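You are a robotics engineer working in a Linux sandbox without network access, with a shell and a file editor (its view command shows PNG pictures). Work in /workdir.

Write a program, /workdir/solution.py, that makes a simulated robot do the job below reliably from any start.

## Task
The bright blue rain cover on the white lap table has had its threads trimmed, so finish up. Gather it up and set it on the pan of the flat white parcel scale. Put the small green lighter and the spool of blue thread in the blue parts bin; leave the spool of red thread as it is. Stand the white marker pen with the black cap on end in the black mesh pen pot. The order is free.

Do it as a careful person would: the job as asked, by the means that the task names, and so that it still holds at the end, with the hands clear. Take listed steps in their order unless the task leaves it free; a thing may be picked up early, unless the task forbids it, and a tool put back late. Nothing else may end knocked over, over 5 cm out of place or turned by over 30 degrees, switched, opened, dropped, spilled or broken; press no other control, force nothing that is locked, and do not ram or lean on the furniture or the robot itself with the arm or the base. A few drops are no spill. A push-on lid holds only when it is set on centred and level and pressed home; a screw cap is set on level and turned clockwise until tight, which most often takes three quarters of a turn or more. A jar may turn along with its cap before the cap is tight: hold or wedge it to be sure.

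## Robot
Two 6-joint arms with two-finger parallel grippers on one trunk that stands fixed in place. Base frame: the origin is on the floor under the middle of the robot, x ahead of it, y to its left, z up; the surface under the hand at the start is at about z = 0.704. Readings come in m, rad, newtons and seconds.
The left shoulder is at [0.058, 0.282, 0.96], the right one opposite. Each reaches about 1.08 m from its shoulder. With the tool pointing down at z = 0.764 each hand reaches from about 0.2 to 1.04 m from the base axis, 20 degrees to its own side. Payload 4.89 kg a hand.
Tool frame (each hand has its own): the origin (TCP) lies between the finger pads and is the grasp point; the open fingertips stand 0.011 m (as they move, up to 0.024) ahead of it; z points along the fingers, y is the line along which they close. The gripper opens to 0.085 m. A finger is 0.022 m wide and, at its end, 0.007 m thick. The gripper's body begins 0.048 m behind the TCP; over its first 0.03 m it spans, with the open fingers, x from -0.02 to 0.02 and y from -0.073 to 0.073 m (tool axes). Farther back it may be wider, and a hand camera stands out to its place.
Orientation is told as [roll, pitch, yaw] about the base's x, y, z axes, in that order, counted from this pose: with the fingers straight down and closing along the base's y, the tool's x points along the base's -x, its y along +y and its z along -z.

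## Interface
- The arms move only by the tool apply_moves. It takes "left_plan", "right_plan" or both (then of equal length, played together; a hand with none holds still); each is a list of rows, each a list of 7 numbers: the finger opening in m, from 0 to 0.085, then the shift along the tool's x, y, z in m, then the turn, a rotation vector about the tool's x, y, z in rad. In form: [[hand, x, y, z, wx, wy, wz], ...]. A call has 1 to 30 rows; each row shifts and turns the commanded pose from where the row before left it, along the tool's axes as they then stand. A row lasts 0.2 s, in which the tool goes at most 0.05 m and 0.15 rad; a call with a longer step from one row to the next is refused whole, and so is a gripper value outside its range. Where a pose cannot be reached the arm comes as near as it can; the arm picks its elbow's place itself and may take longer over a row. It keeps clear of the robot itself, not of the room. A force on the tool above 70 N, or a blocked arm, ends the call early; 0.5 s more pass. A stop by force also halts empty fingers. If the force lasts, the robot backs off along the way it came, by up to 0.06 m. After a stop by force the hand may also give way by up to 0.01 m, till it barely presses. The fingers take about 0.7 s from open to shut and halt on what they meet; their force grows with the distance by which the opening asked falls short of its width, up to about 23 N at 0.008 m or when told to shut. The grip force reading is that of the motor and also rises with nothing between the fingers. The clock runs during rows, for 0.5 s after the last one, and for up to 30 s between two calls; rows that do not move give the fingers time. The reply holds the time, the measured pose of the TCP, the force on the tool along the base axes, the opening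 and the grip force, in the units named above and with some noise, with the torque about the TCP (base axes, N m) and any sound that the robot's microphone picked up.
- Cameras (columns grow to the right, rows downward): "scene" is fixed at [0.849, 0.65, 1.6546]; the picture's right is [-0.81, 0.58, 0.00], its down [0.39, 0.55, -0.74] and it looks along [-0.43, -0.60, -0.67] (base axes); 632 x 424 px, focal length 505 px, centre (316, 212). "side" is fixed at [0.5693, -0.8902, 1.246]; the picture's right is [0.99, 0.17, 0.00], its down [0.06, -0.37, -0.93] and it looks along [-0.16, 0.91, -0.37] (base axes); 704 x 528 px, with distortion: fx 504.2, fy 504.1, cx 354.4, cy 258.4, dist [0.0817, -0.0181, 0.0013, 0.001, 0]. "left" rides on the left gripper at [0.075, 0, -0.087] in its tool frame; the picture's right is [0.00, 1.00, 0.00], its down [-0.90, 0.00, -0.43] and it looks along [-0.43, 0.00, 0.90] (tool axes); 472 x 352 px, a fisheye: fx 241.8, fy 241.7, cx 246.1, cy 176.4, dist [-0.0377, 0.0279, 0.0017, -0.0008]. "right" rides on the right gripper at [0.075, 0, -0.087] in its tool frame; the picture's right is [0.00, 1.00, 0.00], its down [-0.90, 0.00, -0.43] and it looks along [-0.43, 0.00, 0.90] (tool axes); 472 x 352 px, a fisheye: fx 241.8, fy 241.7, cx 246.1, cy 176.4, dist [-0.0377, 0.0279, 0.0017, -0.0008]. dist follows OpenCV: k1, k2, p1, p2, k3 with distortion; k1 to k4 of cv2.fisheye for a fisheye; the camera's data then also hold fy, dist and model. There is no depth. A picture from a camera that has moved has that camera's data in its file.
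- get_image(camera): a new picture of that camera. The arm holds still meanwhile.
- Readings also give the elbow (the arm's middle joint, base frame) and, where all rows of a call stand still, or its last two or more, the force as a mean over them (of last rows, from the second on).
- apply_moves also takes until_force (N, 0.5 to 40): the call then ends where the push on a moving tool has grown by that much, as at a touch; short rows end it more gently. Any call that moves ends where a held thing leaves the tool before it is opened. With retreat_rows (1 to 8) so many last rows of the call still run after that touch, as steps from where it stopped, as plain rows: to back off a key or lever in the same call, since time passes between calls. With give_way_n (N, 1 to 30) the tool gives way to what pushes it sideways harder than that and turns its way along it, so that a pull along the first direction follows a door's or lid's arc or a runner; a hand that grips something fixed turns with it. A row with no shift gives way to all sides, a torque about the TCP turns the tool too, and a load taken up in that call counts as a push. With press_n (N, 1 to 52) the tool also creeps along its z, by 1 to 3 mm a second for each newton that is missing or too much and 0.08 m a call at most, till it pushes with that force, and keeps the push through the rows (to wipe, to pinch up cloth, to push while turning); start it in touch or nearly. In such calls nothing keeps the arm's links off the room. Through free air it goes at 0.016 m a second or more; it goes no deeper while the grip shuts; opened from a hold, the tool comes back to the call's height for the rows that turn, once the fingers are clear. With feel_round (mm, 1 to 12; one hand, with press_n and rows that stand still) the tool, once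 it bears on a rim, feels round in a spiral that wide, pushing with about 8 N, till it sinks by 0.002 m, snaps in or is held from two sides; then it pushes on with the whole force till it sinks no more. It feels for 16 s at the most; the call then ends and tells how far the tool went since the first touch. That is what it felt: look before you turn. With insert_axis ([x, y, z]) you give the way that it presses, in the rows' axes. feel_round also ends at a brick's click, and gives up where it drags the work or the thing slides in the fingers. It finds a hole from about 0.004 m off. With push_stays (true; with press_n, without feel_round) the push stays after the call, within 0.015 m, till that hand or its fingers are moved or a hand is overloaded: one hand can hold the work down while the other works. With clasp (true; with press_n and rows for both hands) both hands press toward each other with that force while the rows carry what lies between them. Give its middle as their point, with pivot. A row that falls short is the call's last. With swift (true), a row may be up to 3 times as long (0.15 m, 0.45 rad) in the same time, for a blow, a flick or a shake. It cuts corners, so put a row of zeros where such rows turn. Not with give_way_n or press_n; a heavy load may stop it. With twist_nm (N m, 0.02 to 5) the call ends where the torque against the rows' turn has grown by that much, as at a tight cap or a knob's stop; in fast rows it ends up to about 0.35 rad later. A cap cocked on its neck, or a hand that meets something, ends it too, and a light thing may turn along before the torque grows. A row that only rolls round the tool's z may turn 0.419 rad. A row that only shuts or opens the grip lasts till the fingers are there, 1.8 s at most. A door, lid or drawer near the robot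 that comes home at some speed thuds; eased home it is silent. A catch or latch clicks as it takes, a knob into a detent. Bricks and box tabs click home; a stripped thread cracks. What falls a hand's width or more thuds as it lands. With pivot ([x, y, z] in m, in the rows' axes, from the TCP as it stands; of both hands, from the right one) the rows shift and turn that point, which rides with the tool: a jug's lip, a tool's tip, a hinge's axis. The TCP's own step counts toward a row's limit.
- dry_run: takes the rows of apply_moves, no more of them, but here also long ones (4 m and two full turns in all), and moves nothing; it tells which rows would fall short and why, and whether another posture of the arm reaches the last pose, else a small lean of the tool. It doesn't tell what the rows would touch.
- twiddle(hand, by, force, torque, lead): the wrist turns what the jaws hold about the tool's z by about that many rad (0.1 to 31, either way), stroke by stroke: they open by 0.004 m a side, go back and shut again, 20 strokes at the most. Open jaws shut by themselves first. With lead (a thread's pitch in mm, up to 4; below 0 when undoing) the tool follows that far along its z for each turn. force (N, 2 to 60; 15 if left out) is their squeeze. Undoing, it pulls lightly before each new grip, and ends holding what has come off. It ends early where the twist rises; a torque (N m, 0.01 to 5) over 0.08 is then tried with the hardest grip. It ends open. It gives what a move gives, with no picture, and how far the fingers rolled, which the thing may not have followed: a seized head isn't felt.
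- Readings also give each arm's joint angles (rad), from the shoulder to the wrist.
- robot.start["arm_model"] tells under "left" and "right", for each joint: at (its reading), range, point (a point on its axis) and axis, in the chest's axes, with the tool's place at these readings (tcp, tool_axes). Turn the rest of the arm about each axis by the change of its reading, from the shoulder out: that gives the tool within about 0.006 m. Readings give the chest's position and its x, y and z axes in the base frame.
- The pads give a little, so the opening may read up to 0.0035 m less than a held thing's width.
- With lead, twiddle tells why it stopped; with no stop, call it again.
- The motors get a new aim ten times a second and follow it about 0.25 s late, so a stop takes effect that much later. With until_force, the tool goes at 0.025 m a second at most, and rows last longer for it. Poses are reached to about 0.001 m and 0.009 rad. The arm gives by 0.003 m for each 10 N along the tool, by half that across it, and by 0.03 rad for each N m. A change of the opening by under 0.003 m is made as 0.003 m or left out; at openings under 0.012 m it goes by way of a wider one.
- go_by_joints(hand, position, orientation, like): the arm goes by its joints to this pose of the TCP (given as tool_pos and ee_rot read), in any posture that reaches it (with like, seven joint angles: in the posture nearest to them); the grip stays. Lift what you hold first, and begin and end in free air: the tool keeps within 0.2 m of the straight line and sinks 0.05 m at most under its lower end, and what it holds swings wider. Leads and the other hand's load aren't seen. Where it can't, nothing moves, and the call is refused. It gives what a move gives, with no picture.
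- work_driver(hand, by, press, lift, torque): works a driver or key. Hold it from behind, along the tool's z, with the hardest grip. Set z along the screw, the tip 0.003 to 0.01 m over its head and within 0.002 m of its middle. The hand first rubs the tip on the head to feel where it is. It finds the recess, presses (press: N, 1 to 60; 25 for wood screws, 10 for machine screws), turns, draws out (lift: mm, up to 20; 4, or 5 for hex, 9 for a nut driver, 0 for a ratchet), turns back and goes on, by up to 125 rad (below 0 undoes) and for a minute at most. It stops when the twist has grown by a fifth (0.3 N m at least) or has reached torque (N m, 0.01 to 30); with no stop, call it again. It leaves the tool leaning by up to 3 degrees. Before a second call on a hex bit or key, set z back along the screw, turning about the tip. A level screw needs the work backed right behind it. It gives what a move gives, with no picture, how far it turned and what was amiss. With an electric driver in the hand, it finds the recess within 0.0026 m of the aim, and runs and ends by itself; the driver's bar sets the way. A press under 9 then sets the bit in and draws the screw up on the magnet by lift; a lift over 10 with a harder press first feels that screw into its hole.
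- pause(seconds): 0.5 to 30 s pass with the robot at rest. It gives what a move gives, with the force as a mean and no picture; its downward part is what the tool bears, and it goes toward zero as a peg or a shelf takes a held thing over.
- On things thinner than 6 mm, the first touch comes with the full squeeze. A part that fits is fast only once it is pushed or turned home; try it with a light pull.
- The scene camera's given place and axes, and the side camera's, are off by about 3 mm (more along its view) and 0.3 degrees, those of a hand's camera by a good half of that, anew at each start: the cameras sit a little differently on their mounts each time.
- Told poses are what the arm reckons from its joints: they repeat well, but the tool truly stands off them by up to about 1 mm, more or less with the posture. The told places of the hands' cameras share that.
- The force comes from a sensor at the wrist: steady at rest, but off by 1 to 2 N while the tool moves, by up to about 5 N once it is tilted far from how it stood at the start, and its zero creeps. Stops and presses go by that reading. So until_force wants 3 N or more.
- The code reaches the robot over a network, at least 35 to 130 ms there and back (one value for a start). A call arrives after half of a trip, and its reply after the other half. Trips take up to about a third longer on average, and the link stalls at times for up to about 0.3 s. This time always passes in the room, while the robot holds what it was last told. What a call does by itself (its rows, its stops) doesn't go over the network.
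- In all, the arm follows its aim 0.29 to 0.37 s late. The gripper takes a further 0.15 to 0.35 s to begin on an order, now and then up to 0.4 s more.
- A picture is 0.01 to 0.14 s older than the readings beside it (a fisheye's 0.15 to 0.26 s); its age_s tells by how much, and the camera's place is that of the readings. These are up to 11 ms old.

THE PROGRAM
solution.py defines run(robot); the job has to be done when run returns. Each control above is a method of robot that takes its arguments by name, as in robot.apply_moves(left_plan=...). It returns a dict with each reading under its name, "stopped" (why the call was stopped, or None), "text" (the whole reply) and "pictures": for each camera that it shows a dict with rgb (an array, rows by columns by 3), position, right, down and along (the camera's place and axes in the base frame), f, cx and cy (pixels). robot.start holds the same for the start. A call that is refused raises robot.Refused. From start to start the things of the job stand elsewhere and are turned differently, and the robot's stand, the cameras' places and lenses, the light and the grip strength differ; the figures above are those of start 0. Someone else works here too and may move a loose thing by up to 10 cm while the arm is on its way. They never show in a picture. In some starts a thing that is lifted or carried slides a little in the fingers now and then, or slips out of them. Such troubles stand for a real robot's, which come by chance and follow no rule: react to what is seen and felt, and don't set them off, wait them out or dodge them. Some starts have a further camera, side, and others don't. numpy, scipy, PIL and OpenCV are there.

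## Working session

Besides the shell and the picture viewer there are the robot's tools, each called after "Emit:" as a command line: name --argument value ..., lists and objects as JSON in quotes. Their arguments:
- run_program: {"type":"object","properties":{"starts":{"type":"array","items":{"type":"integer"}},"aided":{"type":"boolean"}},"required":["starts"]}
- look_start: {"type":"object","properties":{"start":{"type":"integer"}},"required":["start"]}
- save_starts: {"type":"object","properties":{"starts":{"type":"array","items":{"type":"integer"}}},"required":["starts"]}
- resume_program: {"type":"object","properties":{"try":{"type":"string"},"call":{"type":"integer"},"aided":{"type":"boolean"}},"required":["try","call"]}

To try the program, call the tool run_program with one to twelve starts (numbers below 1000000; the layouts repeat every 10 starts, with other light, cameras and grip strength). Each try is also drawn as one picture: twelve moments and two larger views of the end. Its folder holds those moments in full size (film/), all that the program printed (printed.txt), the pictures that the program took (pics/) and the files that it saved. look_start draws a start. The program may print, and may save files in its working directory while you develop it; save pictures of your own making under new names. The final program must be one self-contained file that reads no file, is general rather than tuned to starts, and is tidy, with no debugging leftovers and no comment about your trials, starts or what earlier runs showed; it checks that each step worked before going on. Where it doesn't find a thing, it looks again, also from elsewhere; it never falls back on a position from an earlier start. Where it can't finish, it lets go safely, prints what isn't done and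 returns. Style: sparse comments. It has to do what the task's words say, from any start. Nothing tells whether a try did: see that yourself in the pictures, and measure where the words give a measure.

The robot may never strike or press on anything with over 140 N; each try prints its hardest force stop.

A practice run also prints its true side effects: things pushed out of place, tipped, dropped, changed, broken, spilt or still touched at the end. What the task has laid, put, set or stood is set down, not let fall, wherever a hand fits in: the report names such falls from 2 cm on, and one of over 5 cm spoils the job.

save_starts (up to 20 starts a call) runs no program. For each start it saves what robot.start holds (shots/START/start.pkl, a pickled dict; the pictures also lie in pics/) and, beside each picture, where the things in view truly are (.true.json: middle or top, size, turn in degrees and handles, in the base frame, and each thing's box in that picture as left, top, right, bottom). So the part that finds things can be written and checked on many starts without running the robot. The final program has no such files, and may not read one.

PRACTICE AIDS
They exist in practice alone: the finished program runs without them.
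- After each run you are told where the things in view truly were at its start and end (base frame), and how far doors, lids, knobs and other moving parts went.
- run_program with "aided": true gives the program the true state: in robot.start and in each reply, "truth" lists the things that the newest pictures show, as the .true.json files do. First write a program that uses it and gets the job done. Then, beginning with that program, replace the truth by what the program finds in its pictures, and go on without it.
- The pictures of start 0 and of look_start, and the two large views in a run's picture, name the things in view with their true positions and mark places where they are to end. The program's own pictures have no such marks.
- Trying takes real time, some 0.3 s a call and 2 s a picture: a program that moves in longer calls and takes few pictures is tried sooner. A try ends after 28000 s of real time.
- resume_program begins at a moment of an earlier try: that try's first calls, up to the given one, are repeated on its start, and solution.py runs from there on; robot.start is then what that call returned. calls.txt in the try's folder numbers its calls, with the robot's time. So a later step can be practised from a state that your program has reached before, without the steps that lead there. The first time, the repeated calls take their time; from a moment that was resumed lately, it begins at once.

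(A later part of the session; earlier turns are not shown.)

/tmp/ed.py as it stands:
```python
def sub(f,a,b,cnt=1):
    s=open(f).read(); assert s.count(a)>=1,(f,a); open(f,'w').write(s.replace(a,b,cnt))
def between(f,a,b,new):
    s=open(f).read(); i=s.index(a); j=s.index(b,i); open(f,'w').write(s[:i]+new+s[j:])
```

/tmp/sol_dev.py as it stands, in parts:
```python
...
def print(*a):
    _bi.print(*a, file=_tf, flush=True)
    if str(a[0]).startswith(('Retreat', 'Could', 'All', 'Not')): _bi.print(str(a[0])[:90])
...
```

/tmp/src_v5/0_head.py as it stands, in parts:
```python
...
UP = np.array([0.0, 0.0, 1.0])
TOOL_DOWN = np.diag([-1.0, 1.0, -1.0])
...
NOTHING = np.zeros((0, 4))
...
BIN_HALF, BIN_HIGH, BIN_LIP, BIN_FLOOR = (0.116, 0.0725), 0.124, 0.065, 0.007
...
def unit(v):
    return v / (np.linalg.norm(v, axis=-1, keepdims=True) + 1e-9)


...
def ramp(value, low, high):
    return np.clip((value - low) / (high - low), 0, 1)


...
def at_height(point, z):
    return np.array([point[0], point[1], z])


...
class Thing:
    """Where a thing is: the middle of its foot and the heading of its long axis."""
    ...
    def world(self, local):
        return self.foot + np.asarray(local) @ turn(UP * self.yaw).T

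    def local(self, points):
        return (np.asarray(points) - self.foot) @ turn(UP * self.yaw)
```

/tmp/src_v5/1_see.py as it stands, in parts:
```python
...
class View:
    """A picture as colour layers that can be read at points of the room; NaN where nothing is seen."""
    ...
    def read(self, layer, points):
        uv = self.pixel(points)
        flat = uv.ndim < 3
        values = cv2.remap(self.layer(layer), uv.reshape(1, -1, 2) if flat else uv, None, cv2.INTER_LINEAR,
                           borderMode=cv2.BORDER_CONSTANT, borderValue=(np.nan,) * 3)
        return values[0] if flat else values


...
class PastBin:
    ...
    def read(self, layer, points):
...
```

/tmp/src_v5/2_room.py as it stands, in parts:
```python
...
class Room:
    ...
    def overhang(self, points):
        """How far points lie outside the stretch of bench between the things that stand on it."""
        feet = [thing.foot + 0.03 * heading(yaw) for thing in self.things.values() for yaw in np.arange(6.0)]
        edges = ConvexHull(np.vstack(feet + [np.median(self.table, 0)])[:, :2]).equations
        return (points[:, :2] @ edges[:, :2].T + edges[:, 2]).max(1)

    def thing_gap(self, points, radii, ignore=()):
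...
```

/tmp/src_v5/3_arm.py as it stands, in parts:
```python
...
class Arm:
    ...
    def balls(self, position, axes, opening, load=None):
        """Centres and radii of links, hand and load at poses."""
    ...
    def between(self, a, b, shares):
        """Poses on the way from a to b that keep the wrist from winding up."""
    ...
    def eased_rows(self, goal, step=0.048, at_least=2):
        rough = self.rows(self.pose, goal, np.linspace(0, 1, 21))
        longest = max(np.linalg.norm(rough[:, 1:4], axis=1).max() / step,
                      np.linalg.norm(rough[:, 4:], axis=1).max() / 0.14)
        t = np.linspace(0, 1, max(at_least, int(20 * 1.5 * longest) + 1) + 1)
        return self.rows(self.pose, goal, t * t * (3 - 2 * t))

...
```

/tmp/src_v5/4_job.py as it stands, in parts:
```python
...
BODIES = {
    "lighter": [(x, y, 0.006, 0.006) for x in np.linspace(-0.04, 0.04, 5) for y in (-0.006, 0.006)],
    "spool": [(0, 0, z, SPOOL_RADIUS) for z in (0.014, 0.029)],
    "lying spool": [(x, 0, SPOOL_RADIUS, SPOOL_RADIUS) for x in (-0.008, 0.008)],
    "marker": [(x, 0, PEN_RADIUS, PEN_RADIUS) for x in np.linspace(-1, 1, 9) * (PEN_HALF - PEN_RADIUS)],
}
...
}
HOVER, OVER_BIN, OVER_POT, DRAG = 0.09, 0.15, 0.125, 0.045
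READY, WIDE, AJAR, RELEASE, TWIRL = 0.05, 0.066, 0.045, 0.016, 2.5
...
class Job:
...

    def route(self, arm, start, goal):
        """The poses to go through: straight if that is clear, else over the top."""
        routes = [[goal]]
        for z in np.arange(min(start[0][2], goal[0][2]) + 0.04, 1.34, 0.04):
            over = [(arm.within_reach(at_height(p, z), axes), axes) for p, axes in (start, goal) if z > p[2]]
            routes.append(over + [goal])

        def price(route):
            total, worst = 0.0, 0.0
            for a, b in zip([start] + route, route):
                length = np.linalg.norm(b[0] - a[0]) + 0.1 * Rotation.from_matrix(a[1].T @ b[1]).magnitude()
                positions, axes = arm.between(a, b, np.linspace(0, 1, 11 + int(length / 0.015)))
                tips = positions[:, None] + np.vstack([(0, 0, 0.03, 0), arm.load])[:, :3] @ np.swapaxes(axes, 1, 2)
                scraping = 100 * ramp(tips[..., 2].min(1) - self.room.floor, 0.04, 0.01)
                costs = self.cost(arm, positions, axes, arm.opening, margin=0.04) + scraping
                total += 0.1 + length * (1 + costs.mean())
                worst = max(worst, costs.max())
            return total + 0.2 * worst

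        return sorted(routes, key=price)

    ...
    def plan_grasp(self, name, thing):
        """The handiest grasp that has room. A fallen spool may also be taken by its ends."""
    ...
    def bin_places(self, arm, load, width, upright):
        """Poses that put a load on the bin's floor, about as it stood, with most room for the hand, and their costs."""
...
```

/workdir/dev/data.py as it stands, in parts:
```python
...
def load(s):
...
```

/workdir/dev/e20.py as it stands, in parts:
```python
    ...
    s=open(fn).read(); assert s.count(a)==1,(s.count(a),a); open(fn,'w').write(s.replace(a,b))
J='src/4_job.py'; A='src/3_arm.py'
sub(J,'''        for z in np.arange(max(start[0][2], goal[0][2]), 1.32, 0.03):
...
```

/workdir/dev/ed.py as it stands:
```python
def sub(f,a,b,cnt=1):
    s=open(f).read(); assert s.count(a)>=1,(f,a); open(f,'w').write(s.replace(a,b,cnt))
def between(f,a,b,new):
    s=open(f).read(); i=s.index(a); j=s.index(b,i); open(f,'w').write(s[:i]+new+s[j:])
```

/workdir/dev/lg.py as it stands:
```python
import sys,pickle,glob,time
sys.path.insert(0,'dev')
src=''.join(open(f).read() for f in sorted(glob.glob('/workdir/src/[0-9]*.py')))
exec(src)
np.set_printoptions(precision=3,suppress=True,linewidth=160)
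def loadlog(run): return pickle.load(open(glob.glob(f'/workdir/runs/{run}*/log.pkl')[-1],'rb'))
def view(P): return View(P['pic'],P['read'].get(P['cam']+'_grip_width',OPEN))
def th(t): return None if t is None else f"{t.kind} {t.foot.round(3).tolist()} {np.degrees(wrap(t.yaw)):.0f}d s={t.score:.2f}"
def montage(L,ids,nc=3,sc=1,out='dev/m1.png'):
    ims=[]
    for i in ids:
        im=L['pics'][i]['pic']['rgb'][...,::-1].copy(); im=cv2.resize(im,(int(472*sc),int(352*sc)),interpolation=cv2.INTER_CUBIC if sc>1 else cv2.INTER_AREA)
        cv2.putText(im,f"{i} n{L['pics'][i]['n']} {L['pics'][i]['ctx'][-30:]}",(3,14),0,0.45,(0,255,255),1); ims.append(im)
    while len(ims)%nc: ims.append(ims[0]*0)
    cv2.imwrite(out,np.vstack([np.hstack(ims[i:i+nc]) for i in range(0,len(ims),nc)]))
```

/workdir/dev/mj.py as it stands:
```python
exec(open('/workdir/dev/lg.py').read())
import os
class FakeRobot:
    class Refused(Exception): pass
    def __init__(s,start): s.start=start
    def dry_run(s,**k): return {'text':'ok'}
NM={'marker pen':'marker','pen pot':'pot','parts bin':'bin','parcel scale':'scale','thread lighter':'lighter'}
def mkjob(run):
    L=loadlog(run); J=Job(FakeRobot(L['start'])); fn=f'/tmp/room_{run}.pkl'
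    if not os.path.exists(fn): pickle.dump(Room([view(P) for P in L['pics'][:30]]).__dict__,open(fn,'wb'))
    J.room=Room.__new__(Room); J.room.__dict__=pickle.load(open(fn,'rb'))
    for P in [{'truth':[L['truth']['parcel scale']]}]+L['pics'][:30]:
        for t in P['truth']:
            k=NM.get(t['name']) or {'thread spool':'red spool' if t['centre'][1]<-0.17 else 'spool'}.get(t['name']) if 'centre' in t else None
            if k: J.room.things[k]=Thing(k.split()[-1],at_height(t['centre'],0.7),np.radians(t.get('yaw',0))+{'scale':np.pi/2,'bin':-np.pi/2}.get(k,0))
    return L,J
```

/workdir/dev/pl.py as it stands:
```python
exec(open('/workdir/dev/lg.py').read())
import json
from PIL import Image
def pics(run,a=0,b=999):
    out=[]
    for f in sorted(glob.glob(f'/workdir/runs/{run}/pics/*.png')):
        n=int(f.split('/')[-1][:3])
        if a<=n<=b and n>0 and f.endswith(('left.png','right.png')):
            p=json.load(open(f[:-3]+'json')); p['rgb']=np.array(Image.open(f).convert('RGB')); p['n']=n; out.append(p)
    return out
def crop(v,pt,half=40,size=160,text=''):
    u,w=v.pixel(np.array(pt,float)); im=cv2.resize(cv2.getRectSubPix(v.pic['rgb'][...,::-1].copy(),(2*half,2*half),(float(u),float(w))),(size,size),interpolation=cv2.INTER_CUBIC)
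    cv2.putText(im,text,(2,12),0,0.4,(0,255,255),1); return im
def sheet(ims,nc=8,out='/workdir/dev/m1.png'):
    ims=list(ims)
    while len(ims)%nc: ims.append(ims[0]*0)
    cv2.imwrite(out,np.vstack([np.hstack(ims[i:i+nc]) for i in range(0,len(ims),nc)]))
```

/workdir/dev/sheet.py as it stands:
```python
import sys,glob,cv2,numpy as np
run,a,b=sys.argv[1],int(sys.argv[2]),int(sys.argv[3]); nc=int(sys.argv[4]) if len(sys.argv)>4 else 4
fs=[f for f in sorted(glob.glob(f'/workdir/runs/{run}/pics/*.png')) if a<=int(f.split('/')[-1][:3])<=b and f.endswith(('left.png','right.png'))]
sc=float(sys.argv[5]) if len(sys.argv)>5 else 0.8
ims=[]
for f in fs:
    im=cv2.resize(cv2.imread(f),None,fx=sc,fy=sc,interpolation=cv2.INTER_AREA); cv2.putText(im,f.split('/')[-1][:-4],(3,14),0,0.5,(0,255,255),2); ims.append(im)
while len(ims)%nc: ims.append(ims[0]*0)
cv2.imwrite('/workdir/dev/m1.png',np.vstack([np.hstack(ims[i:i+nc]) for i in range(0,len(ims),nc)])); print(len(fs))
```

Emit:
run_program --starts '[190,191,192,193,194,195,196,197,198,199]'

```text
start 190: the program ran to its end; ended at 1113 s after 696 calls; force stops 0; side effects: spool blue on the floor; picture: runs/023_start190/film.png
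truly, at the start (base frame, m): marker pen middle [0.442, -0.176, 0.709], turned -145.0 degrees; pen pot middle [0.363, -0.311, 0.749], turned 115.0 degrees; thread spool middle [0.29, 0.085, 0.721], turned 9.0 degrees; parts bin middle [0.324, 0.344, 0.762], turned 161.0 degrees; thread lighter middle [0.416, 0.15, 0.706], turned 51.0 degrees; bright blue rain cover middle [0.894, 0.033, 0.96], its own corners (two of the hem, then the upper outer ends) [[0.809, 0.119, 0.967], [0.803, -0.018, 0.959], [0.954, -0.12, 0.971], [0.999, 0.147, 0.959]], the middle of its top edge [0.983, 0.017, 0.953], 90% lying open; parcel scale pan top [0.388, -0.03, 0.718], turned -90.0 degrees; bottle cap middle [0.558, -0.458, 0.891], turned 110.0 degrees; water bottle middle [0.558, -0.458, 0.799], turned 110.0 degrees; lap table middle [0.852, -0.051, 0.931], turned -90.0 degrees
truly, at the end (base frame, m): marker pen middle [0.366, -0.326, 0.77], turned -76.0 degrees; pen pot middle [0.363, -0.311, 0.749], turned 115.0 degrees; thread spool middle [0.017, 0.449, 0.014], turned 41.0 degrees; parts bin middle [0.324, 0.344, 0.763], turned 161.0 degrees; thread lighter middle [0.289, 0.312, 0.71], turned 22.0 degrees; bright blue rain cover middle [0.377, -0.035, 0.74], its own corners (two of the hem, then the upper outer ends) [[0.311, -0.053, 0.721], [0.336, -0.049, 0.723], [0.377, -0.057, 0.726], [0.403, -0.004, 0.718]], the middle of its top edge [0.442, -0.051, 0.759], 31% lying open; parcel scale pan top [0.388, -0.03, 0.718], turned -90.0 degrees; bottle cap middle [0.558, -0.458, 0.891], turned 110.0 degrees
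truly, parts that move: parcel scale tare button slides from 0 (shut) to 2 (open) mm: -0 at the start, -0 to -0 on the way, -0 at the end; left folding leg turns from 0 (shut) to 96 (open) degrees: -0 at the start, -0 to 0.1 on the way, 0.1 at the end; right folding leg turns from 0 (shut) to 96 (open) degrees: -0 at the start, -0 to -0 on the way, -0 at the end
Retreating: the right hand was stopped: stopped in row 8 (right hand): the held thing left the tool; the commanded pose is now the measured one
Retreating: the spool was not found
Retreating: the spool was not found
Retreating: the spool was not found
Retreating: the spool was not found
Retreating: the spool was not found
Retreating: the spool was not found
Retreating: the spool was not found
Retreating: the spool was not found
Not done: blue spool in the bin

start 191: the program ran to its end; ended at 431 s after 248 calls; force stops 0; side effects: none; picture: runs/023_start191/film.png
truly, at the start (base frame, m): marker pen middle [0.38, -0.305, 0.709], turned -108.0 degrees; pen pot middle [0.272, -0.41, 0.749], turned -47.0 degrees; thread spool middle [0.49, 0.333, 0.721], turned 127.0 degrees; parts bin middle [0.326, 0.391, 0.762], turned 6.0 degrees; thread lighter middle [0.303, 0.174, 0.706], turned 90.0 degrees; bright blue rain cover middle [0.894, 0.033, 0.96], its own corners (two of the hem, then the upper outer ends) [[0.809, 0.119, 0.967], [0.803, -0.018, 0.959], [0.954, -0.12, 0.971], [0.999, 0.147, 0.959]], the middle of its top edge [0.983, 0.017, 0.953], 90% lying open; parcel scale pan top [0.388, -0.03, 0.718], turned -90.0 degrees; bottle cap middle [0.558, -0.458, 0.891], turned 110.0 degrees; water bottle middle [0.558, -0.458, 0.799], turned 110.0 degrees; lap table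 middle [0.852, -0.051, 0.931], turned -90.0 degrees; mains cord middle [0.591, 0.306, 0.708]; mains plug middle [0.65, 0.085, 0.725], turned -90.0 degrees
truly, at the end (base frame, m): marker pen middle [0.265, -0.409, 0.771], turned -178.0 degrees; pen pot middle [0.272, -0.41, 0.749], turned -47.0 degrees; thread spool middle [0.362, 0.326, 0.725], turned 168.0 degrees; parts bin middle [0.326, 0.389, 0.763], turned 6.0 degrees; thread lighter middle [0.296, 0.35, 0.716], turned -92.0 degrees; bright blue rain cover middle [0.382, -0.037, 0.742], its own corners (two of the hem, then the upper outer ends) [[0.31, -0.045, 0.718], [0.392, -0.096, 0.731], [0.406, -0.094, 0.718], [0.386, -0.022, 0.718]], the middle of its top edge [0.426, -0.009, 0.762], 32% lying open; parcel scale pan top [0.388, -0.03, 0.718], turned -90.0 degrees; bottle cap middle [0.558, -0.458, 0.891], turned 110.0 degrees
truly, parts that move: parcel scale tare button slides from 0 (shut) to 2 (open) mm: -0 at the start, -0 to -0 on the way, -0 at the end; left folding leg turns from 0 (shut) to 96 (open) degrees: -0 at the start, -0 to -0 on the way, -0 at the end; right folding leg turns from 0 (shut) to 96 (open) degrees: -0 at the start, -0 to -0 on the way, -0 at the end
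Retreating: the lighter slipped out
Retreating: the hand came down on something at the marker
Retreating: the right hand was stopped: stopped in row 4 (right hand): the held thing left the tool; the commanded pose is now the measured one
All done.

start 192: the program ran to its end; ended at 413 s after 231 calls; force stops 0; side effects: none; picture: runs/023_start192/film.png
truly, at the start (base frame, m): marker pen middle [0.291, -0.248, 0.709], turned 121.0 degrees; pen pot middle [0.278, -0.386, 0.749], turned -44.0 degrees; thread spool middle [0.333, 0.101, 0.721], turned -167.0 degrees; parts bin middle [0.295, 0.328, 0.763], turned 53.0 degrees; thread lighter middle [0.256, 0.138, 0.706], turned -21.0 degrees; bright blue rain cover middle [0.844, -0.017, 0.96], its own corners (two of the hem, then the upper outer ends) [[0.759, 0.07, 0.967], [0.753, -0.068, 0.959], [0.904, -0.17, 0.971], [0.949, 0.097, 0.959]], the middle of its top edge [0.933, -0.033, 0.953], 90% lying open; parcel scale pan top [0.338, -0.08, 0.718], turned -90.0 degrees; parcel scale tare button middle [0.234, -0.135, 0.719], slid to -0.0 (shut 0.0, open 0.002); parcel scale middle [0.32, -0.08, 0.709], turned -90.0 degrees; mains cord middle [0.541, 0.256, 0.708]; water bottle middle [0.508, -0.508, 0.799], turned 110.0 degrees; thread spool middle [0.35, -0.52, 0.721], turned -90.0 degrees; USB connector middle [0.548, 0.372, 0.703], turned 91.0 degrees; USB charger middle [0.536, 0.496, 0.748], turned -95.0 degrees; white extension plug middle [0.54, 0.538, 0.73], turned -95.0 degrees; USB charger middle [0.544, 0.581, 0.748], turned -95.0 degrees
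truly, at the end (base frame, m): marker pen middle [0.279, -0.387, 0.771], turned -147.0 degrees; pen pot middle [0.278, -0.386, 0.749], turned -44.0 degrees; thread spool middle [0.326, 0.275, 0.725], turned -114.0 degrees; parts bin middle [0.295, 0.328, 0.763], turned 53.0 degrees; thread lighter middle [0.299, 0.318, 0.71], turned 6.0 degrees; bright blue rain cover middle [0.341, -0.09, 0.742], its own corners (two of the hem, then the upper outer ends) [[0.304, -0.152, 0.733], [0.41, -0.101, 0.747], [0.385, -0.083, 0.729], [0.376, -0.041, 0.725]], the middle of its top edge [0.312, -0.042, 0.742], 28% lying open; parcel scale pan top [0.338, -0.08, 0.718], turned -90.0 degrees; bottle cap middle [0.508, -0.508, 0.891], turned 110.0 degrees
truly, parts that move: parcel scale tare button slides from 0 (shut) to 2 (open) mm: -0 at the start, -0 to -0 on the way, -0 at the end; right folding leg turns from 0 (shut) to 96 (open) degrees: -0 at the start, -0 to -0 on the way, -0 at the end; left folding leg turns from 0 (shut) to 96 (open) degrees: -0 at the start, -0 to -0 on the way, -0 at the end
Retreating: the fingers missed the lighter
All done.

start 193: the program ran to its end; ended at 490 s after 267 calls; force stops 0; side effects: none; picture: runs/023_start193/film.png
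truly, at the start (base frame, m): marker pen middle [0.446, -0.174, 0.71], turned -8.0 degrees; pen pot middle [0.313, -0.485, 0.749], turned 1.0 degrees; thread spool middle [0.45, 0.206, 0.721], turned -176.0 degrees; parts bin middle [0.335, 0.388, 0.762], turned -61.0 degrees; thread lighter middle [0.299, 0.186, 0.706], turned 160.0 degrees; bright blue rain cover middle [0.894, 0.033, 0.96], its own corners (two of the hem, then the upper outer ends) [[0.809, 0.119, 0.967], [0.803, -0.018, 0.959], [0.954, -0.12, 0.971], [0.999, 0.147, 0.959]], the middle of its top edge [0.983, 0.017, 0.953], 90% lying open; parcel scale pan top [0.388, -0.03, 0.718], turned -90.0 degrees; bottle cap middle [0.558, -0.458, 0.891], turned 110.0 degrees; lap table middle [0.852, -0.051, 0.931], turned -90.0 degrees; water bottle middle [0.558, -0.458, 0.799], turned 110.0 degrees; scouring sponge middle [0.968, -0.249, 0.963]; right folding leg middle [0.85, -0.283, 0.774], turned to -0.0 degrees (shut 0.0, open 96.0)
truly, at the end (base frame, m): marker pen middle [0.312, -0.5, 0.769], turned -90.0 degrees; pen pot middle [0.313, -0.485, 0.749], turned 1.0 degrees; thread spool middle [0.405, 0.434, 0.718], turned -45.0 degrees; parts bin middle [0.335, 0.388, 0.763], turned -61.0 degrees; thread lighter middle [0.295, 0.383, 0.71], turned 167.0 degrees; bright blue rain cover middle [0.383, -0.033, 0.741], its own corners (two of the hem, then the upper outer ends) [[0.347, -0.101, 0.721], [0.433, -0.076, 0.734], [0.477, -0.039, 0.725], [0.388, 0.014, 0.718]], the middle of its top edge [0.376, 0.053, 0.74], 34% lying open; parcel scale pan top [0.388, -0.03, 0.718], turned -90.0 degrees; bottle cap middle [0.558, -0.458, 0.891], turned 110.0 degrees
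truly, parts that move: right folding leg turns from 0 (shut) to 96 (open) degrees: -0 at the start, -0 to -0 on the way, -0 at the end; parcel scale tare button slides from 0 (shut) to 2 (open) mm: -0 at the start, -0 to -0 on the way, -0 at the end; left folding leg turns from 0 (shut) to 96 (open) degrees: -0 at the start, -0 to -0 on the way, 0 at the end
Retreating: the right hand was stopped: stopped in row 4 (right hand): the held thing left the tool; the commanded pose is now the measured one
Retreating: the spool slipped out
All done.

start 194: the program ran to its end; ended at 477 s after 265 calls; force stops 0; side effects: none; picture: runs/023_start194/film.png
truly, at the start (base frame, m): marker pen middle [0.359, -0.058, 0.709], turned -100.0 degrees; pen pot middle [0.359, -0.216, 0.749], turned 153.0 degrees; thread spool middle [0.675, 0.373, 0.721], turned -43.0 degrees; parts bin middle [0.873, 0.337, 0.762], turned -38.0 degrees; thread lighter middle [0.685, 0.255, 0.706], turned -152.0 degrees; bright blue rain cover middle [0.938, -0.255, 0.96], its own corners (two of the hem, then the upper outer ends) [[0.94, -0.134, 0.967], [0.838, -0.227, 0.959], [0.872, -0.405, 0.971], [1.093, -0.249, 0.959]], the middle of its top edge [0.99, -0.33, 0.953], 90% lying open; parcel scale pan top [0.536, 0.058, 0.718], turned -135.0 degrees; bottle cap middle [0.354, -0.365, 0.891], turned 65.0 degrees
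truly, at the end (base frame, m): marker pen middle [0.361, -0.21, 0.771], turned -80.0 degrees; pen pot middle [0.359, -0.216, 0.749], turned 153.0 degrees; thread spool middle [0.878, 0.379, 0.725], turned -143.0 degrees; parts bin middle [0.871, 0.337, 0.763], turned -39.0 degrees; thread lighter middle [0.818, 0.324, 0.71], turned 7.0 degrees; bright blue rain cover middle [0.547, 0.061, 0.741], its own corners (two of the hem, then the upper outer ends) [[0.58, -0.003, 0.718], [0.6, 0.1, 0.726], [0.557, 0.077, 0.726], [0.556, 0.118, 0.733]], the middle of its top edge [0.494, 0.094, 0.745], 30% lying open; parcel scale pan top [0.536, 0.058, 0.718], turned -135.0 degrees; scouring sponge middle [0.792, -0.507, 0.963]
truly, parts that move: parcel scale tare button slides from 0 (shut) to 2 (open) mm: -0 at the start, -0 to -0 on the way, -0 at the end; right folding leg turns from 0 (shut) to 96 (open) degrees: -0 at the start, -0 to -0 on the way, -0 at the end; left folding leg turns from 0 (shut) to 96 (open) degrees: -0 at the start, -0 to -0 on the way, 0 at the end
Retreating: the left hand was stopped: stopped in row 4 (left hand): the held thing left the tool; the commanded pose is now the measured one
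Retreating: the left hand was stopped: stopped in row 4 (left hand): the held thing left the tool; the commanded pose is now the measured one
Retreating: the left hand was stopped: stopped in row 6 (left hand): the held thing left the tool; the commanded pose is now the measured one
All done.

start 195: the program ran to its end; ended at 319 s after 196 calls; force stops 0; side effects: none; picture: runs/023_start195/film.png
truly, at the start (base frame, m): marker pen middle [0.32, -0.011, 0.709], turned 54.0 degrees; pen pot middle [0.355, -0.132, 0.749], turned 169.0 degrees; thread spool middle [0.615, 0.325, 0.721], turned -142.0 degrees; parts bin middle [0.818, 0.402, 0.762], turned 158.0 degrees; thread lighter middle [0.556, 0.273, 0.706], turned 72.0 degrees; bright blue rain cover middle [0.938, -0.255, 0.96], its own corners (two of the hem, then the upper outer ends) [[0.939, -0.134, 0.967], [0.838, -0.227, 0.959], [0.872, -0.406, 0.971], [1.093, -0.249, 0.959]], the middle of its top edge [0.99, -0.33, 0.953], 90% lying open; parcel scale pan top [0.536, 0.058, 0.718], turned -135.0 degrees; bottle cap middle [0.354, -0.365, 0.891], turned 65.0 degrees
truly, at the end (base frame, m): marker pen middle [0.358, -0.133, 0.771], turned -71.0 degrees; pen pot middle [0.355, -0.132, 0.749], turned 169.0 degrees; thread spool middle [0.783, 0.374, 0.725], turned -152.0 degrees; parts bin middle [0.818, 0.402, 0.763], turned 158.0 degrees; thread lighter middle [0.82, 0.451, 0.71], turned -67.0 degrees; bright blue rain cover middle [0.541, 0.053, 0.742], its own corners (two of the hem, then the upper outer ends) [[0.553, -0.014, 0.732], [0.604, 0.089, 0.75], [0.578, 0.066, 0.718], [0.53, 0.114, 0.723]], the middle of its top edge [0.495, 0.091, 0.748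], 28% lying open; parcel scale pan top [0.536, 0.058, 0.718], turned -135.0 degrees; scouring sponge middle [0.792, -0.507, 0.963]
truly, parts that move: parcel scale tare button slides from 0 (shut) to 2 (open) mm: -0 at the start, -0 to -0 on the way, -0 at the end; right folding leg turns from 0 (shut) to 96 (open) degrees: -0 at the start, -0 to -0 on the way, -0 at the end; left folding leg turns from 0 (shut) to 96 (open) degrees: -0 at the start, -0 to -0 on the way, 0 at the end
All done.

start 196: the program ran to its end; ended at 366 s after 201 calls; force stops 0; side effects: none; picture: runs/023_start196/film.png
truly, at the start (base frame, m): marker pen middle [0.332, -0.239, 0.709], turned -15.0 degrees; pen pot middle [0.284, -0.337, 0.749], turned 84.0 degrees; thread spool middle [0.368, 0.072, 0.721], turned 167.0 degrees; parts bin middle [0.333, 0.387, 0.762], turned 65.0 degrees; thread lighter middle [0.367, 0.209, 0.706], turned 133.0 degrees; bright blue rain cover middle [0.844, -0.017, 0.96], its own corners (two of the hem, then the upper outer ends) [[0.759, 0.069, 0.967], [0.753, -0.068, 0.959], [0.904, -0.17, 0.971], [0.949, 0.097, 0.959]], the middle of its top edge [0.933, -0.033, 0.953], 90% lying open; parcel scale pan top [0.338, -0.08, 0.718], turned -90.0 degrees; lap table middle [0.802, -0.101, 0.931], turned -90.0 degrees; bottle cap middle [0.508, -0.508, 0.891], turned 110.0 degrees
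truly, at the end (base frame, m): marker pen middle [0.287, -0.342, 0.771], turned -90.0 degrees; pen pot middle [0.284, -0.337, 0.749], turned 84.0 degrees; parts bin middle [0.333, 0.387, 0.763], turned 65.0 degrees; bright blue rain cover middle [0.345, -0.086, 0.741], its own corners (two of the hem, then the upper outer ends) [[0.29, -0.143, 0.724], [0.416, -0.112, 0.728], [0.412, -0.056, 0.721], [0.359, -0.02, 0.727]], the middle of its top edge [0.306, -0.047, 0.75], 31% lying open; parcel scale pan top [0.338, -0.08, 0.718], turned -90.0 degrees; bottle cap middle [0.508, -0.508, 0.891], turned 110.0 degrees
truly, parts that move: parcel scale tare button slides from 0 (shut) to 2 (open) mm: -0 at the start, -0 to -0 on the way, -0 at the end; left folding leg turns from 0 (shut) to 96 (open) degrees: -0 at the start, -0 to -0 on the way, 0 at the end; right folding leg turns from 0 (shut) to 96 (open) degrees: -0 at the start, -0 to -0 on the way, -0 at the end
All done.

start 197: the program ran to its end; ended at 422 s after 237 calls; force stops 0; side effects: none; picture: runs/023_start197/film.png
truly, at the start (base frame, m): marker pen middle [0.277, -0.141, 0.709], turned 76.0 degrees; pen pot middle [0.477, -0.153, 0.749], turned -103.0 degrees; thread spool middle [0.749, 0.348, 0.721], turned 37.0 degrees; parts bin middle [0.934, 0.401, 0.762], turned 169.0 degrees; thread lighter middle [0.815, 0.119, 0.706], turned 45.0 degrees; bright blue rain cover middle [1.009, -0.255, 0.96], its own corners (two of the hem, then the upper outer ends) [[1.01, -0.134, 0.967], [0.909, -0.227, 0.959], [0.943, -0.405, 0.971], [1.164, -0.249, 0.959]], the middle of its top edge [1.061, -0.33, 0.953], 90% lying open; parcel scale pan top [0.607, 0.058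, 0.718], turned -135.0 degrees; bottle cap middle [0.424, -0.365, 0.891], turned 65.0 degrees; lap table middle [0.92, -0.285, 0.931], turned -135.0 degrees; scouring sponge middle [0.863, -0.507, 0.963]; water bottle middle [0.424, -0.365, 0.799], turned 65.0 degrees; parcel scale tare button middle [0.494, 0.093, 0.719], slid to -0.0 (shut 0.0, open 0.002); right folding leg middle [0.755, -0.447, 0.774], turned to -0.0 degrees (shut 0.0, open 96.0)
truly, at the end (base frame, m): marker pen middle [0.476, -0.154, 0.771], turned 28.0 degrees; pen pot middle [0.477, -0.153, 0.749], turned -103.0 degrees; thread spool middle [0.971, 0.407, 0.718], turned 157.0 degrees; parts bin middle [0.934, 0.401, 0.763], turned 169.0 degrees; thread lighter middle [0.937, 0.351, 0.71], turned 166.0 degrees; bright blue rain cover middle [0.615, 0.047, 0.742], its own corners (two of the hem, then the upper outer ends) [[0.62, -0.032, 0.72], [0.648, 0.032, 0.718], [0.686, 0.08, 0.721], [0.61, 0.078, 0.718]], the middle of its top edge [0.577, 0.092, 0.749], 30% lying open; parcel scale pan top [0.607, 0.058, 0.718], turned -135.0 degrees; scouring sponge middle [0.863, -0.507, 0.963]
truly, parts that move: parcel scale tare button slides from 0 (shut) to 2 (open) mm: -0 at the start, -0 to -0 on the way, -0 at the end; right folding leg turns from 0 (shut) to 96 (open) degrees: -0 at the start, -0 to -0 on the way, -0 at the end; left folding leg turns from 0 (shut) to 96 (open) degrees: -0 at the start, -0 to -0 on the way, -0 at the end; long power strip switch turns from -11 (shut) to 11 (open) degrees: 11 at the start, 11 to 11 on the way, 11 at the end
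Retreating: the left hand was stopped: stopped in row 16 (left hand): the held thing left the tool; the commanded pose is now the measured one
Retreating: the left hand was stopped: stopped in row 13 (left hand): the held thing left the tool; the commanded pose is now the measured one
Retreating: the hand came down on something at the marker
Retreating: the left hand was stopped: stopped in row 21 (left hand): the held thing left the tool; the commanded pose is now the measured one
All done.

start 198: the program ran to its end; ended at 441 s after 253 calls; force stops 0; side effects: none; picture: runs/023_start198/film.png
truly, at the start (base frame, m): marker pen middle [0.377, -0.217, 0.709], turned 127.0 degrees; pen pot middle [0.27, -0.109, 0.749], turned 45.0 degrees; thread spool middle [0.689, 0.016, 0.721], turned -118.0 degrees; parts bin middle [0.856, 0.279, 0.762], turned -3.0 degrees; thread lighter middle [0.575, 0.192, 0.706], turned -14.0 degrees; bright blue rain cover middle [0.938, -0.326, 0.96], its own corners (two of the hem, then the upper outer ends) [[0.939, -0.205, 0.967], [0.838, -0.298, 0.959], [0.872, -0.476, 0.971], [1.093, -0.32, 0.959]], the middle of its top edge [0.99, -0.4, 0.953], 90% lying open; parcel scale pan top [0.536, -0.013, 0.718], turned -135.0 degrees; bottle cap middle [0.354, -0.436, 0.891], turned 65.0 degrees; lap table middle [0.849, -0.356, 0.931], turned -135.0 degrees
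truly, at the end (base frame, m): marker pen middle [0.271, -0.109, 0.771], turned 114.0 degrees; pen pot middle [0.27, -0.109, 0.749], turned 45.0 degrees; thread spool middle [0.832, 0.217, 0.725], turned -63.0 degrees; parts bin middle [0.856, 0.279, 0.763], turned -3.0 degrees; thread lighter middle [0.857, 0.245, 0.71], turned -3.0 degrees; bright blue rain cover middle [0.537, -0.015, 0.74], its own corners (two of the hem, then the upper outer ends) [[0.52, -0.088, 0.718], [0.612, -0.01, 0.737], [0.597, 0.003, 0.718], [0.54, 0.057, 0.735]], the middle of its top edge [0.498, 0.031, 0.751], 31% lying open; parcel scale pan top [0.536, -0.013, 0.718], turned -135.0 degrees; scouring sponge middle [0.792, -0.578, 0.963]
truly, parts that move: parcel scale tare button slides from 0 (shut) to 2 (open) mm: -0 at the start, -0 to -0 on the way, -0 at the end; left folding leg turns from 0 (shut) to 96 (open) degrees: -0 at the start, -0 to -0 on the way, 0 at the end; right folding leg turns from 0 (shut) to 96 (open) degrees: -0 at the start, -0 to -0 on the way, -0 at the end
Retreating: the lighter slipped out
Retreating: the fingers missed the spool
Retreating: the left hand was stopped: stopped in row 10 (left hand): the held thing left the tool; the commanded pose is now the measured one
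All done.

start 199: the program ran to its end; ended at 377 s after 231 calls; force stops 0; side effects: none; picture: runs/023_start199/film.png
truly, at the start (base frame, m): marker pen middle [0.344, -0.091, 0.709], turned -134.0 degrees; pen pot middle [0.226, -0.112, 0.749], turned 39.0 degrees; thread spool middle [0.65, 0.146, 0.721], turned 26.0 degrees; parts bin middle [0.798, 0.346, 0.762], turned -139.0 degrees; thread lighter middle [0.652, 0.282, 0.706], turned -76.0 degrees; bright blue rain cover middle [0.938, -0.255, 0.96], its own corners (two of the hem, then the upper outer ends) [[0.939, -0.134, 0.967], [0.838, -0.227, 0.959], [0.872, -0.406, 0.971], [1.093, -0.249, 0.959]], the middle of its top edge [0.99, -0.33, 0.953], 90% lying open; parcel scale pan top [0.536, 0.058, 0.718], turned -135.0 degrees; lap table middle [0.849, -0.285, 0.931], turned -135.0 degrees; bottle cap middle [0.354, -0.365, 0.891], turned 65.0 degrees; scouring sponge middle [0.792, -0.507, 0.963]; right folding leg middle [0.684, -0.447, 0.774], turned to -0.0 degrees (shut 0.0, open 96.0); water bottle middle [0.354, -0.365, 0.799], turned 65.0 degrees
truly, at the end (base frame, m): marker pen middle [0.228, -0.112, 0.771], turned 163.0 degrees; pen pot middle [0.226, -0.112, 0.749], turned 39.0 degrees; thread spool middle [0.754, 0.362, 0.725], turned 40.0 degrees; parts bin middle [0.798, 0.346, 0.763], turned -139.0 degrees; thread lighter middle [0.808, 0.295, 0.71], turned 87.0 degrees; bright blue rain cover middle [0.543, 0.054, 0.742], its own corners (two of the hem, then the upper outer ends) [[0.537, -0.033, 0.738], [0.612, 0.069, 0.733], [0.569, 0.079, 0.719], [0.541, 0.111, 0.722]], the middle of its top edge [0.494, 0.087, 0.763], 30% lying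 open; parcel scale pan top [0.536, 0.058, 0.718], turned -135.0 degrees; scouring sponge middle [0.792, -0.507, 0.963]
truly, parts that move: right folding leg turns from 0 (shut) to 96 (open) degrees: -0 at the start, -0 to -0 on the way, -0 at the end; parcel scale tare button slides from 0 (shut) to 2 (open) mm: -0 at the start, -0 to -0 on the way, -0 at the end; left folding leg turns from 0 (shut) to 96 (open) degrees: -0 at the start, -0 to -0 on the way, -0 at the end
Retreating: the left hand was stopped: stopped in row 4 (left hand): the held thing left the tool; the commanded pose is now the measured one
All done.
```

```bash
cd /workdir; ls runs/023_start190 runs/023_start190/film; sed -n 76,104p runs/023_start190/calls.txt | tr '\n' ';'; python3 - <<'E'
exec(open('/workdir/dev/pl.py').read())
for p in pics('023_start190',88,125): 
    v=View(p); ax=np.array([0,0,0]); print(p['n'],v.eye,v.axes[2])
E
python3 dev/sheet.py 023_start190 96 122 3 0.8
```

```text
runs/023_start190:
calls.txt
film
film.png
pics
printed.txt
solution.py

runs/023_start190/film:
00_0s.png
01_25s.png
02_91s.png
03_121s.png
04_177s.png
05_233s.png
06_351s.png
07_452s.png
08_598s.png
09_752s.png
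10_1008s.png
11_1113s.png
76 125.8 s apply_moves;77 125.9 s get_image;78 126.3 s dry_run;79 127.9 s apply_moves;80 128.0 s get_image;81 129.1 s dry_run;82 134.1 s apply_moves;83 134.2 s get_image;84 141.6 s apply_moves;85 141.8 s dry_run;86 142.0 s dry_run;87 148.2 s apply_moves;88 148.3 s get_image;89 149.5 s apply_moves;90 154.5 s apply_moves;91 155.6 s apply_moves;92 157.4 s apply_moves;93 159.0 s apply_moves;94 159.6 s dry_run;95 159.8 s dry_run;96 161.4 s apply_moves;97 163.8 s apply_moves;98 165.6 s apply_moves;99 167.2 s apply_moves;100 173.3 s apply_moves;101 173.4 s dry_run;102 177.0 s apply_moves;103 177.1 s get_image;104 177.6 s dry_run;91 [0.306 0.34  1.11 ] [ 0.243  0.053 -0.969]
95 [0.269 0.35  1.128] [ 0.329 -0.04  -0.944]
98 [0.353 0.215 0.995] [-0.28  -0.574 -0.769]
104 [0.294 0.036 0.914] [ 0.004  0.247 -0.969]
123 [0.307 0.341 1.11 ] [ 0.238  0.054 -0.97 ]
2
```

View /workdir/dev/m1.png

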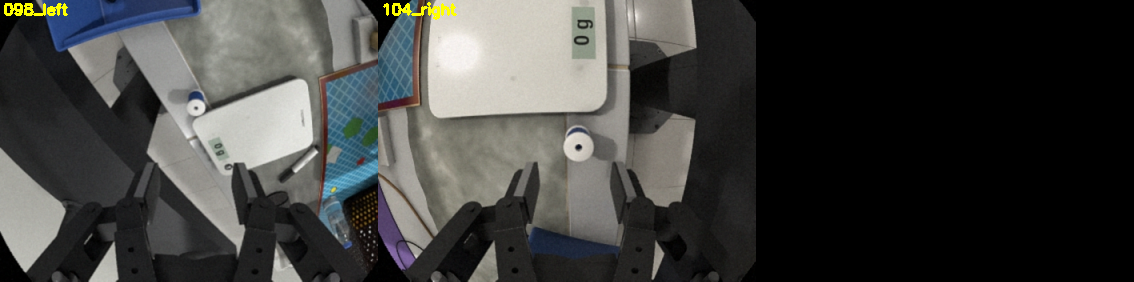

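```bash
cd /workdir; cat > dev/t44.py <<'E'
exec(open('/workdir/dev/mj.py').read())
from multiprocessing import Pool
LIFT=globals().get('LOW',HOVER)
def setpose(arm,p,a,w):
    arm.reply=dict(arm.reply); arm.reply[arm.name+'_tool_pos']=list(p); arm.reply[arm.name+'_ee_rot']=Rotation.from_matrix(a@TOOL_DOWN).as_euler('xyz'); arm.reply[arm.name+'_grip_width']=w
def one(s):
    L,J=mkjob(f'012_start{s}'); out=[]
    J.room.things['red spool']=Thing('spool',J.room.things['scale'].world([-0.02,-0.44,0]))
    J.first_workable=lambda ch,o,poses: min(ch,key=lambda c:c[0])[1:]
    for name in ('lighter','spool'):
        t=J.room.things[name]; arm,p,a=J.plan_grasp(name,t); p=p+0.006*UP; body=np.array(BODIES[t.kind]); del J.room.things[name]
        arm.load=np.column_stack([(t.world(body[:,:3])-p)@a,body[:,3]]); arm.order=0; setpose(arm,p+LIFT*UP,a,0.026)
        q,b,c=min(zip(*J.bin_places(arm,arm.load,0.026,a[2])),key=lambda x:x[2]); t0=time.time()
        R=J.route(arm,arm.pose,(q+OVER_BIN*UP,b))[0]; t0=time.time()-t0; setpose(arm,p,a,0.026); high=edge=T=0; gap=1
        for k,pose in enumerate([(p+LIFT*UP,a)]+R):
            n=len(arm.eased_rows(pose,0.035)); u=np.linspace(0,1,n+1)[1:]; u=np.r_[u*u*(3-2*u),[1]*(6 if k==0 else 2)]
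            P,A=arm.between(arm.pose,pose,u); c=P+A@arm.load[:,:3].mean(0)
            if k: gap=min(gap,J.room.thing_gap(*arm.balls(P,A,0.026)).min())
            h=(c[:,2]-0.7>0.085)&~(np.abs(J.room.things['bin'].local(c)[:,:2])<BIN_HALF).all(1)
            high+=0.2*h.sum(); edge+=0.2*(h&(J.room.overhang(c)>-0.04)).sum(); T+=0.2*len(u); setpose(arm,*pose,0.026)
        out.append((f"{name[:2]} {arm.name[0]} legs {len(R)} top {max(x[0][2] for x in R):.2f} T {T:4.1f} high {high:3.1f} edge {edge:3.1f} gap {gap:.3f} cpu {t0:.1f}",high,edge,T)); arm.load=NOTHING
    return s,out
if __name__=='__main__':
    with Pool(2) as p: R=p.map(one,range(120,130))
    for s,o in R: print(s,' | '.join(x[0] for x in o))
    print(np.mean([[x[1:] for x in o] for s,o in R],0))
E
python3 dev/t44.py
```

```text
120 li r legs 3 top 0.90 T  6.2 high 3.4 edge 0.0 gap 0.041 cpu 0.1 | sp r legs 3 top 0.90 T  6.8 high 4.2 edge 4.2 gap 0.047 cpu 0.1
121 li r legs 3 top 0.90 T  6.4 high 3.6 edge 3.6 gap 0.044 cpu 0.1 | sp r legs 3 top 0.90 T 12.4 high 7.2 edge 7.2 gap 0.046 cpu 0.1
122 li r legs 3 top 0.90 T  6.4 high 3.6 edge 3.6 gap 0.044 cpu 0.1 | sp r legs 3 top 0.90 T  6.6 high 4.0 edge 0.0 gap 0.046 cpu 0.1
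123 li r legs 3 top 0.90 T  6.2 high 3.4 edge 3.4 gap 0.044 cpu 0.1 | sp r legs 3 top 0.90 T  7.0 high 4.2 edge 0.0 gap 0.047 cpu 0.1
124 li l legs 3 top 0.90 T 10.6 high 5.4 edge 0.0 gap 0.022 cpu 0.1 | sp l legs 3 top 0.90 T  6.0 high 3.6 edge 3.6 gap 0.046 cpu 0.1
125 li l legs 3 top 0.90 T  9.8 high 5.8 edge 5.6 gap 0.044 cpu 0.1 | sp l legs 3 top 0.90 T  6.6 high 4.0 edge 4.0 gap 0.046 cpu 0.1
126 li r legs 2 top 0.90 T  8.0 high 4.8 edge 0.0 gap 0.033 cpu 0.1 | sp r legs 3 top 0.90 T  7.0 high 4.4 edge 0.0 gap 0.046 cpu 0.1
127 li l legs 3 top 0.90 T  7.4 high 4.4 edge 0.0 gap 0.042 cpu 0.1 | sp l legs 3 top 0.90 T  8.4 high 4.8 edge 4.8 gap 0.046 cpu 0.1
128 li l legs 2 top 0.90 T  6.0 high 4.2 edge 4.2 gap 0.034 cpu 0.1 | sp l legs 3 top 0.90 T  6.8 high 4.2 edge 0.0 gap 0.047 cpu 0.1
129 li l legs 3 top 0.90 T  7.2 high 4.0 edge 4.0 gap 0.044 cpu 0.1 | sp l legs 3 top 0.90 T  6.6 high 4.2 edge 0.4 gap 0.047 cpu 0.1
[[4.26 2.44 7.42]
 [4.48 2.42 7.42]]
```

```bash
cd /workdir; cat > /tmp/e.py <<'E'
import sys; sys.path.insert(0,'dev')
from ed import *
sub('src/4_job.py','''        """The poses to go through: straight if that is clear, else over the top."""''','''        """Poses to go through, best first: straight or over the top. A load is kept low and away from the edge."""''')
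sub('src/4_job.py','''            routes.append(over + [goal])

''','''            routes.append(over + [goal])
        if len(arm.load) and start[0][2] < goal[0][2]:
            inward, top = unit(np.median(self.room.table, 0) - goal[0]), goal[0][2] + 0.02
            for share, aside in product((0.2, 0.35, 0.5, 0.65), (0, 0.05, 0.1)):
                low = at_height(start[0] + share * (goal[0] - start[0]) + aside * inward, start[0][2])
                routes.append([(low, goal[1]), (at_height(low, top), goal[1]), goal])

''')
sub('src/4_job.py','''                total += 0.1 + length * (1 + costs.mean())
''','''                total += 0.1 + length * (1 + costs.mean())
                if len(arm.load):
                    total += (0.1 + length) * self.fall_risk(tips[:, 1:].mean(1)).mean()
''')
sub('src/4_job.py','''    def route(self, arm, start, goal):''','''    def fall_risk(self, points):
        """How likely a thing that falls from these points is to roll off the bench."""
        return ramp(points[:, 2] - self.room.floor, 0.05, 0.15) * (4 + 6 * ramp(self.room.overhang(points), -0.12, 0))

    def route(self, arm, start, goal):''')
sub('src/4_job.py','HOVER, OVER_BIN, OVER_POT, DRAG = 0.09, 0.15, 0.125, 0.045','LOW, HOVER, OVER_BIN, OVER_POT, DRAG = 0.05, 0.09, 0.15, 0.125, 0.045')
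E
python3 /tmp/e.py; python3 dev/t44.py
```

```text
120 li r legs 3 top 0.91 T  7.0 high 2.2 edge 0.0 gap 0.028 cpu 0.3 | sp r legs 3 top 0.91 T  8.8 high 2.6 edge 0.4 gap 0.037 cpu 0.2
121 li r legs 3 top 0.91 T  8.0 high 2.4 edge 0.0 gap 0.036 cpu 0.3 | sp r legs 3 top 0.90 T 14.2 high 2.6 edge 2.6 gap 0.024 cpu 0.2
122 li r legs 2 top 0.89 T  5.4 high 2.0 edge 2.0 gap 0.019 cpu 0.2 | sp r legs 3 top 0.91 T  8.2 high 2.4 edge 0.0 gap 0.042 cpu 0.2
123 li r legs 3 top 0.91 T  7.2 high 2.6 edge 0.4 gap 0.039 cpu 0.3 | sp r legs 3 top 0.90 T  8.6 high 2.2 edge 0.0 gap 0.043 cpu 0.2
124 li l legs 3 top 0.91 T 12.2 high 2.4 edge 0.0 gap 0.021 cpu 0.3 | sp l legs 2 top 0.88 T  5.0 high 1.8 edge 1.8 gap 0.024 cpu 0.2
125 li l legs 3 top 0.91 T 12.4 high 2.6 edge 0.0 gap 0.023 cpu 0.2 | sp l legs 2 top 0.88 T  5.6 high 2.2 edge 2.2 gap 0.022 cpu 0.2
126 li r legs 3 top 0.92 T 10.6 high 2.2 edge 0.0 gap 0.022 cpu 0.2 | sp r legs 3 top 0.91 T  8.0 high 2.4 edge 0.0 gap 0.040 cpu 0.2
127 li l legs 3 top 0.91 T  9.2 high 2.4 edge 0.0 gap 0.043 cpu 0.3 | sp l legs 2 top 0.89 T  7.4 high 3.0 edge 3.0 gap 0.021 cpu 0.2
128 li l legs 3 top 0.92 T  7.4 high 2.2 edge 0.0 gap 0.036 cpu 0.2 | sp l legs 3 top 0.91 T  8.4 high 2.4 edge 0.0 gap 0.044 cpu 0.2
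129 li l legs 3 top 0.91 T  8.6 high 2.4 edge 0.4 gap 0.027 cpu 0.2 | sp l legs 3 top 0.90 T  7.0 high 2.6 edge 0.2 gap 0.039 cpu 0.2
[[2.34 0.28 8.8 ]
 [2.42 1.02 8.12]]
```

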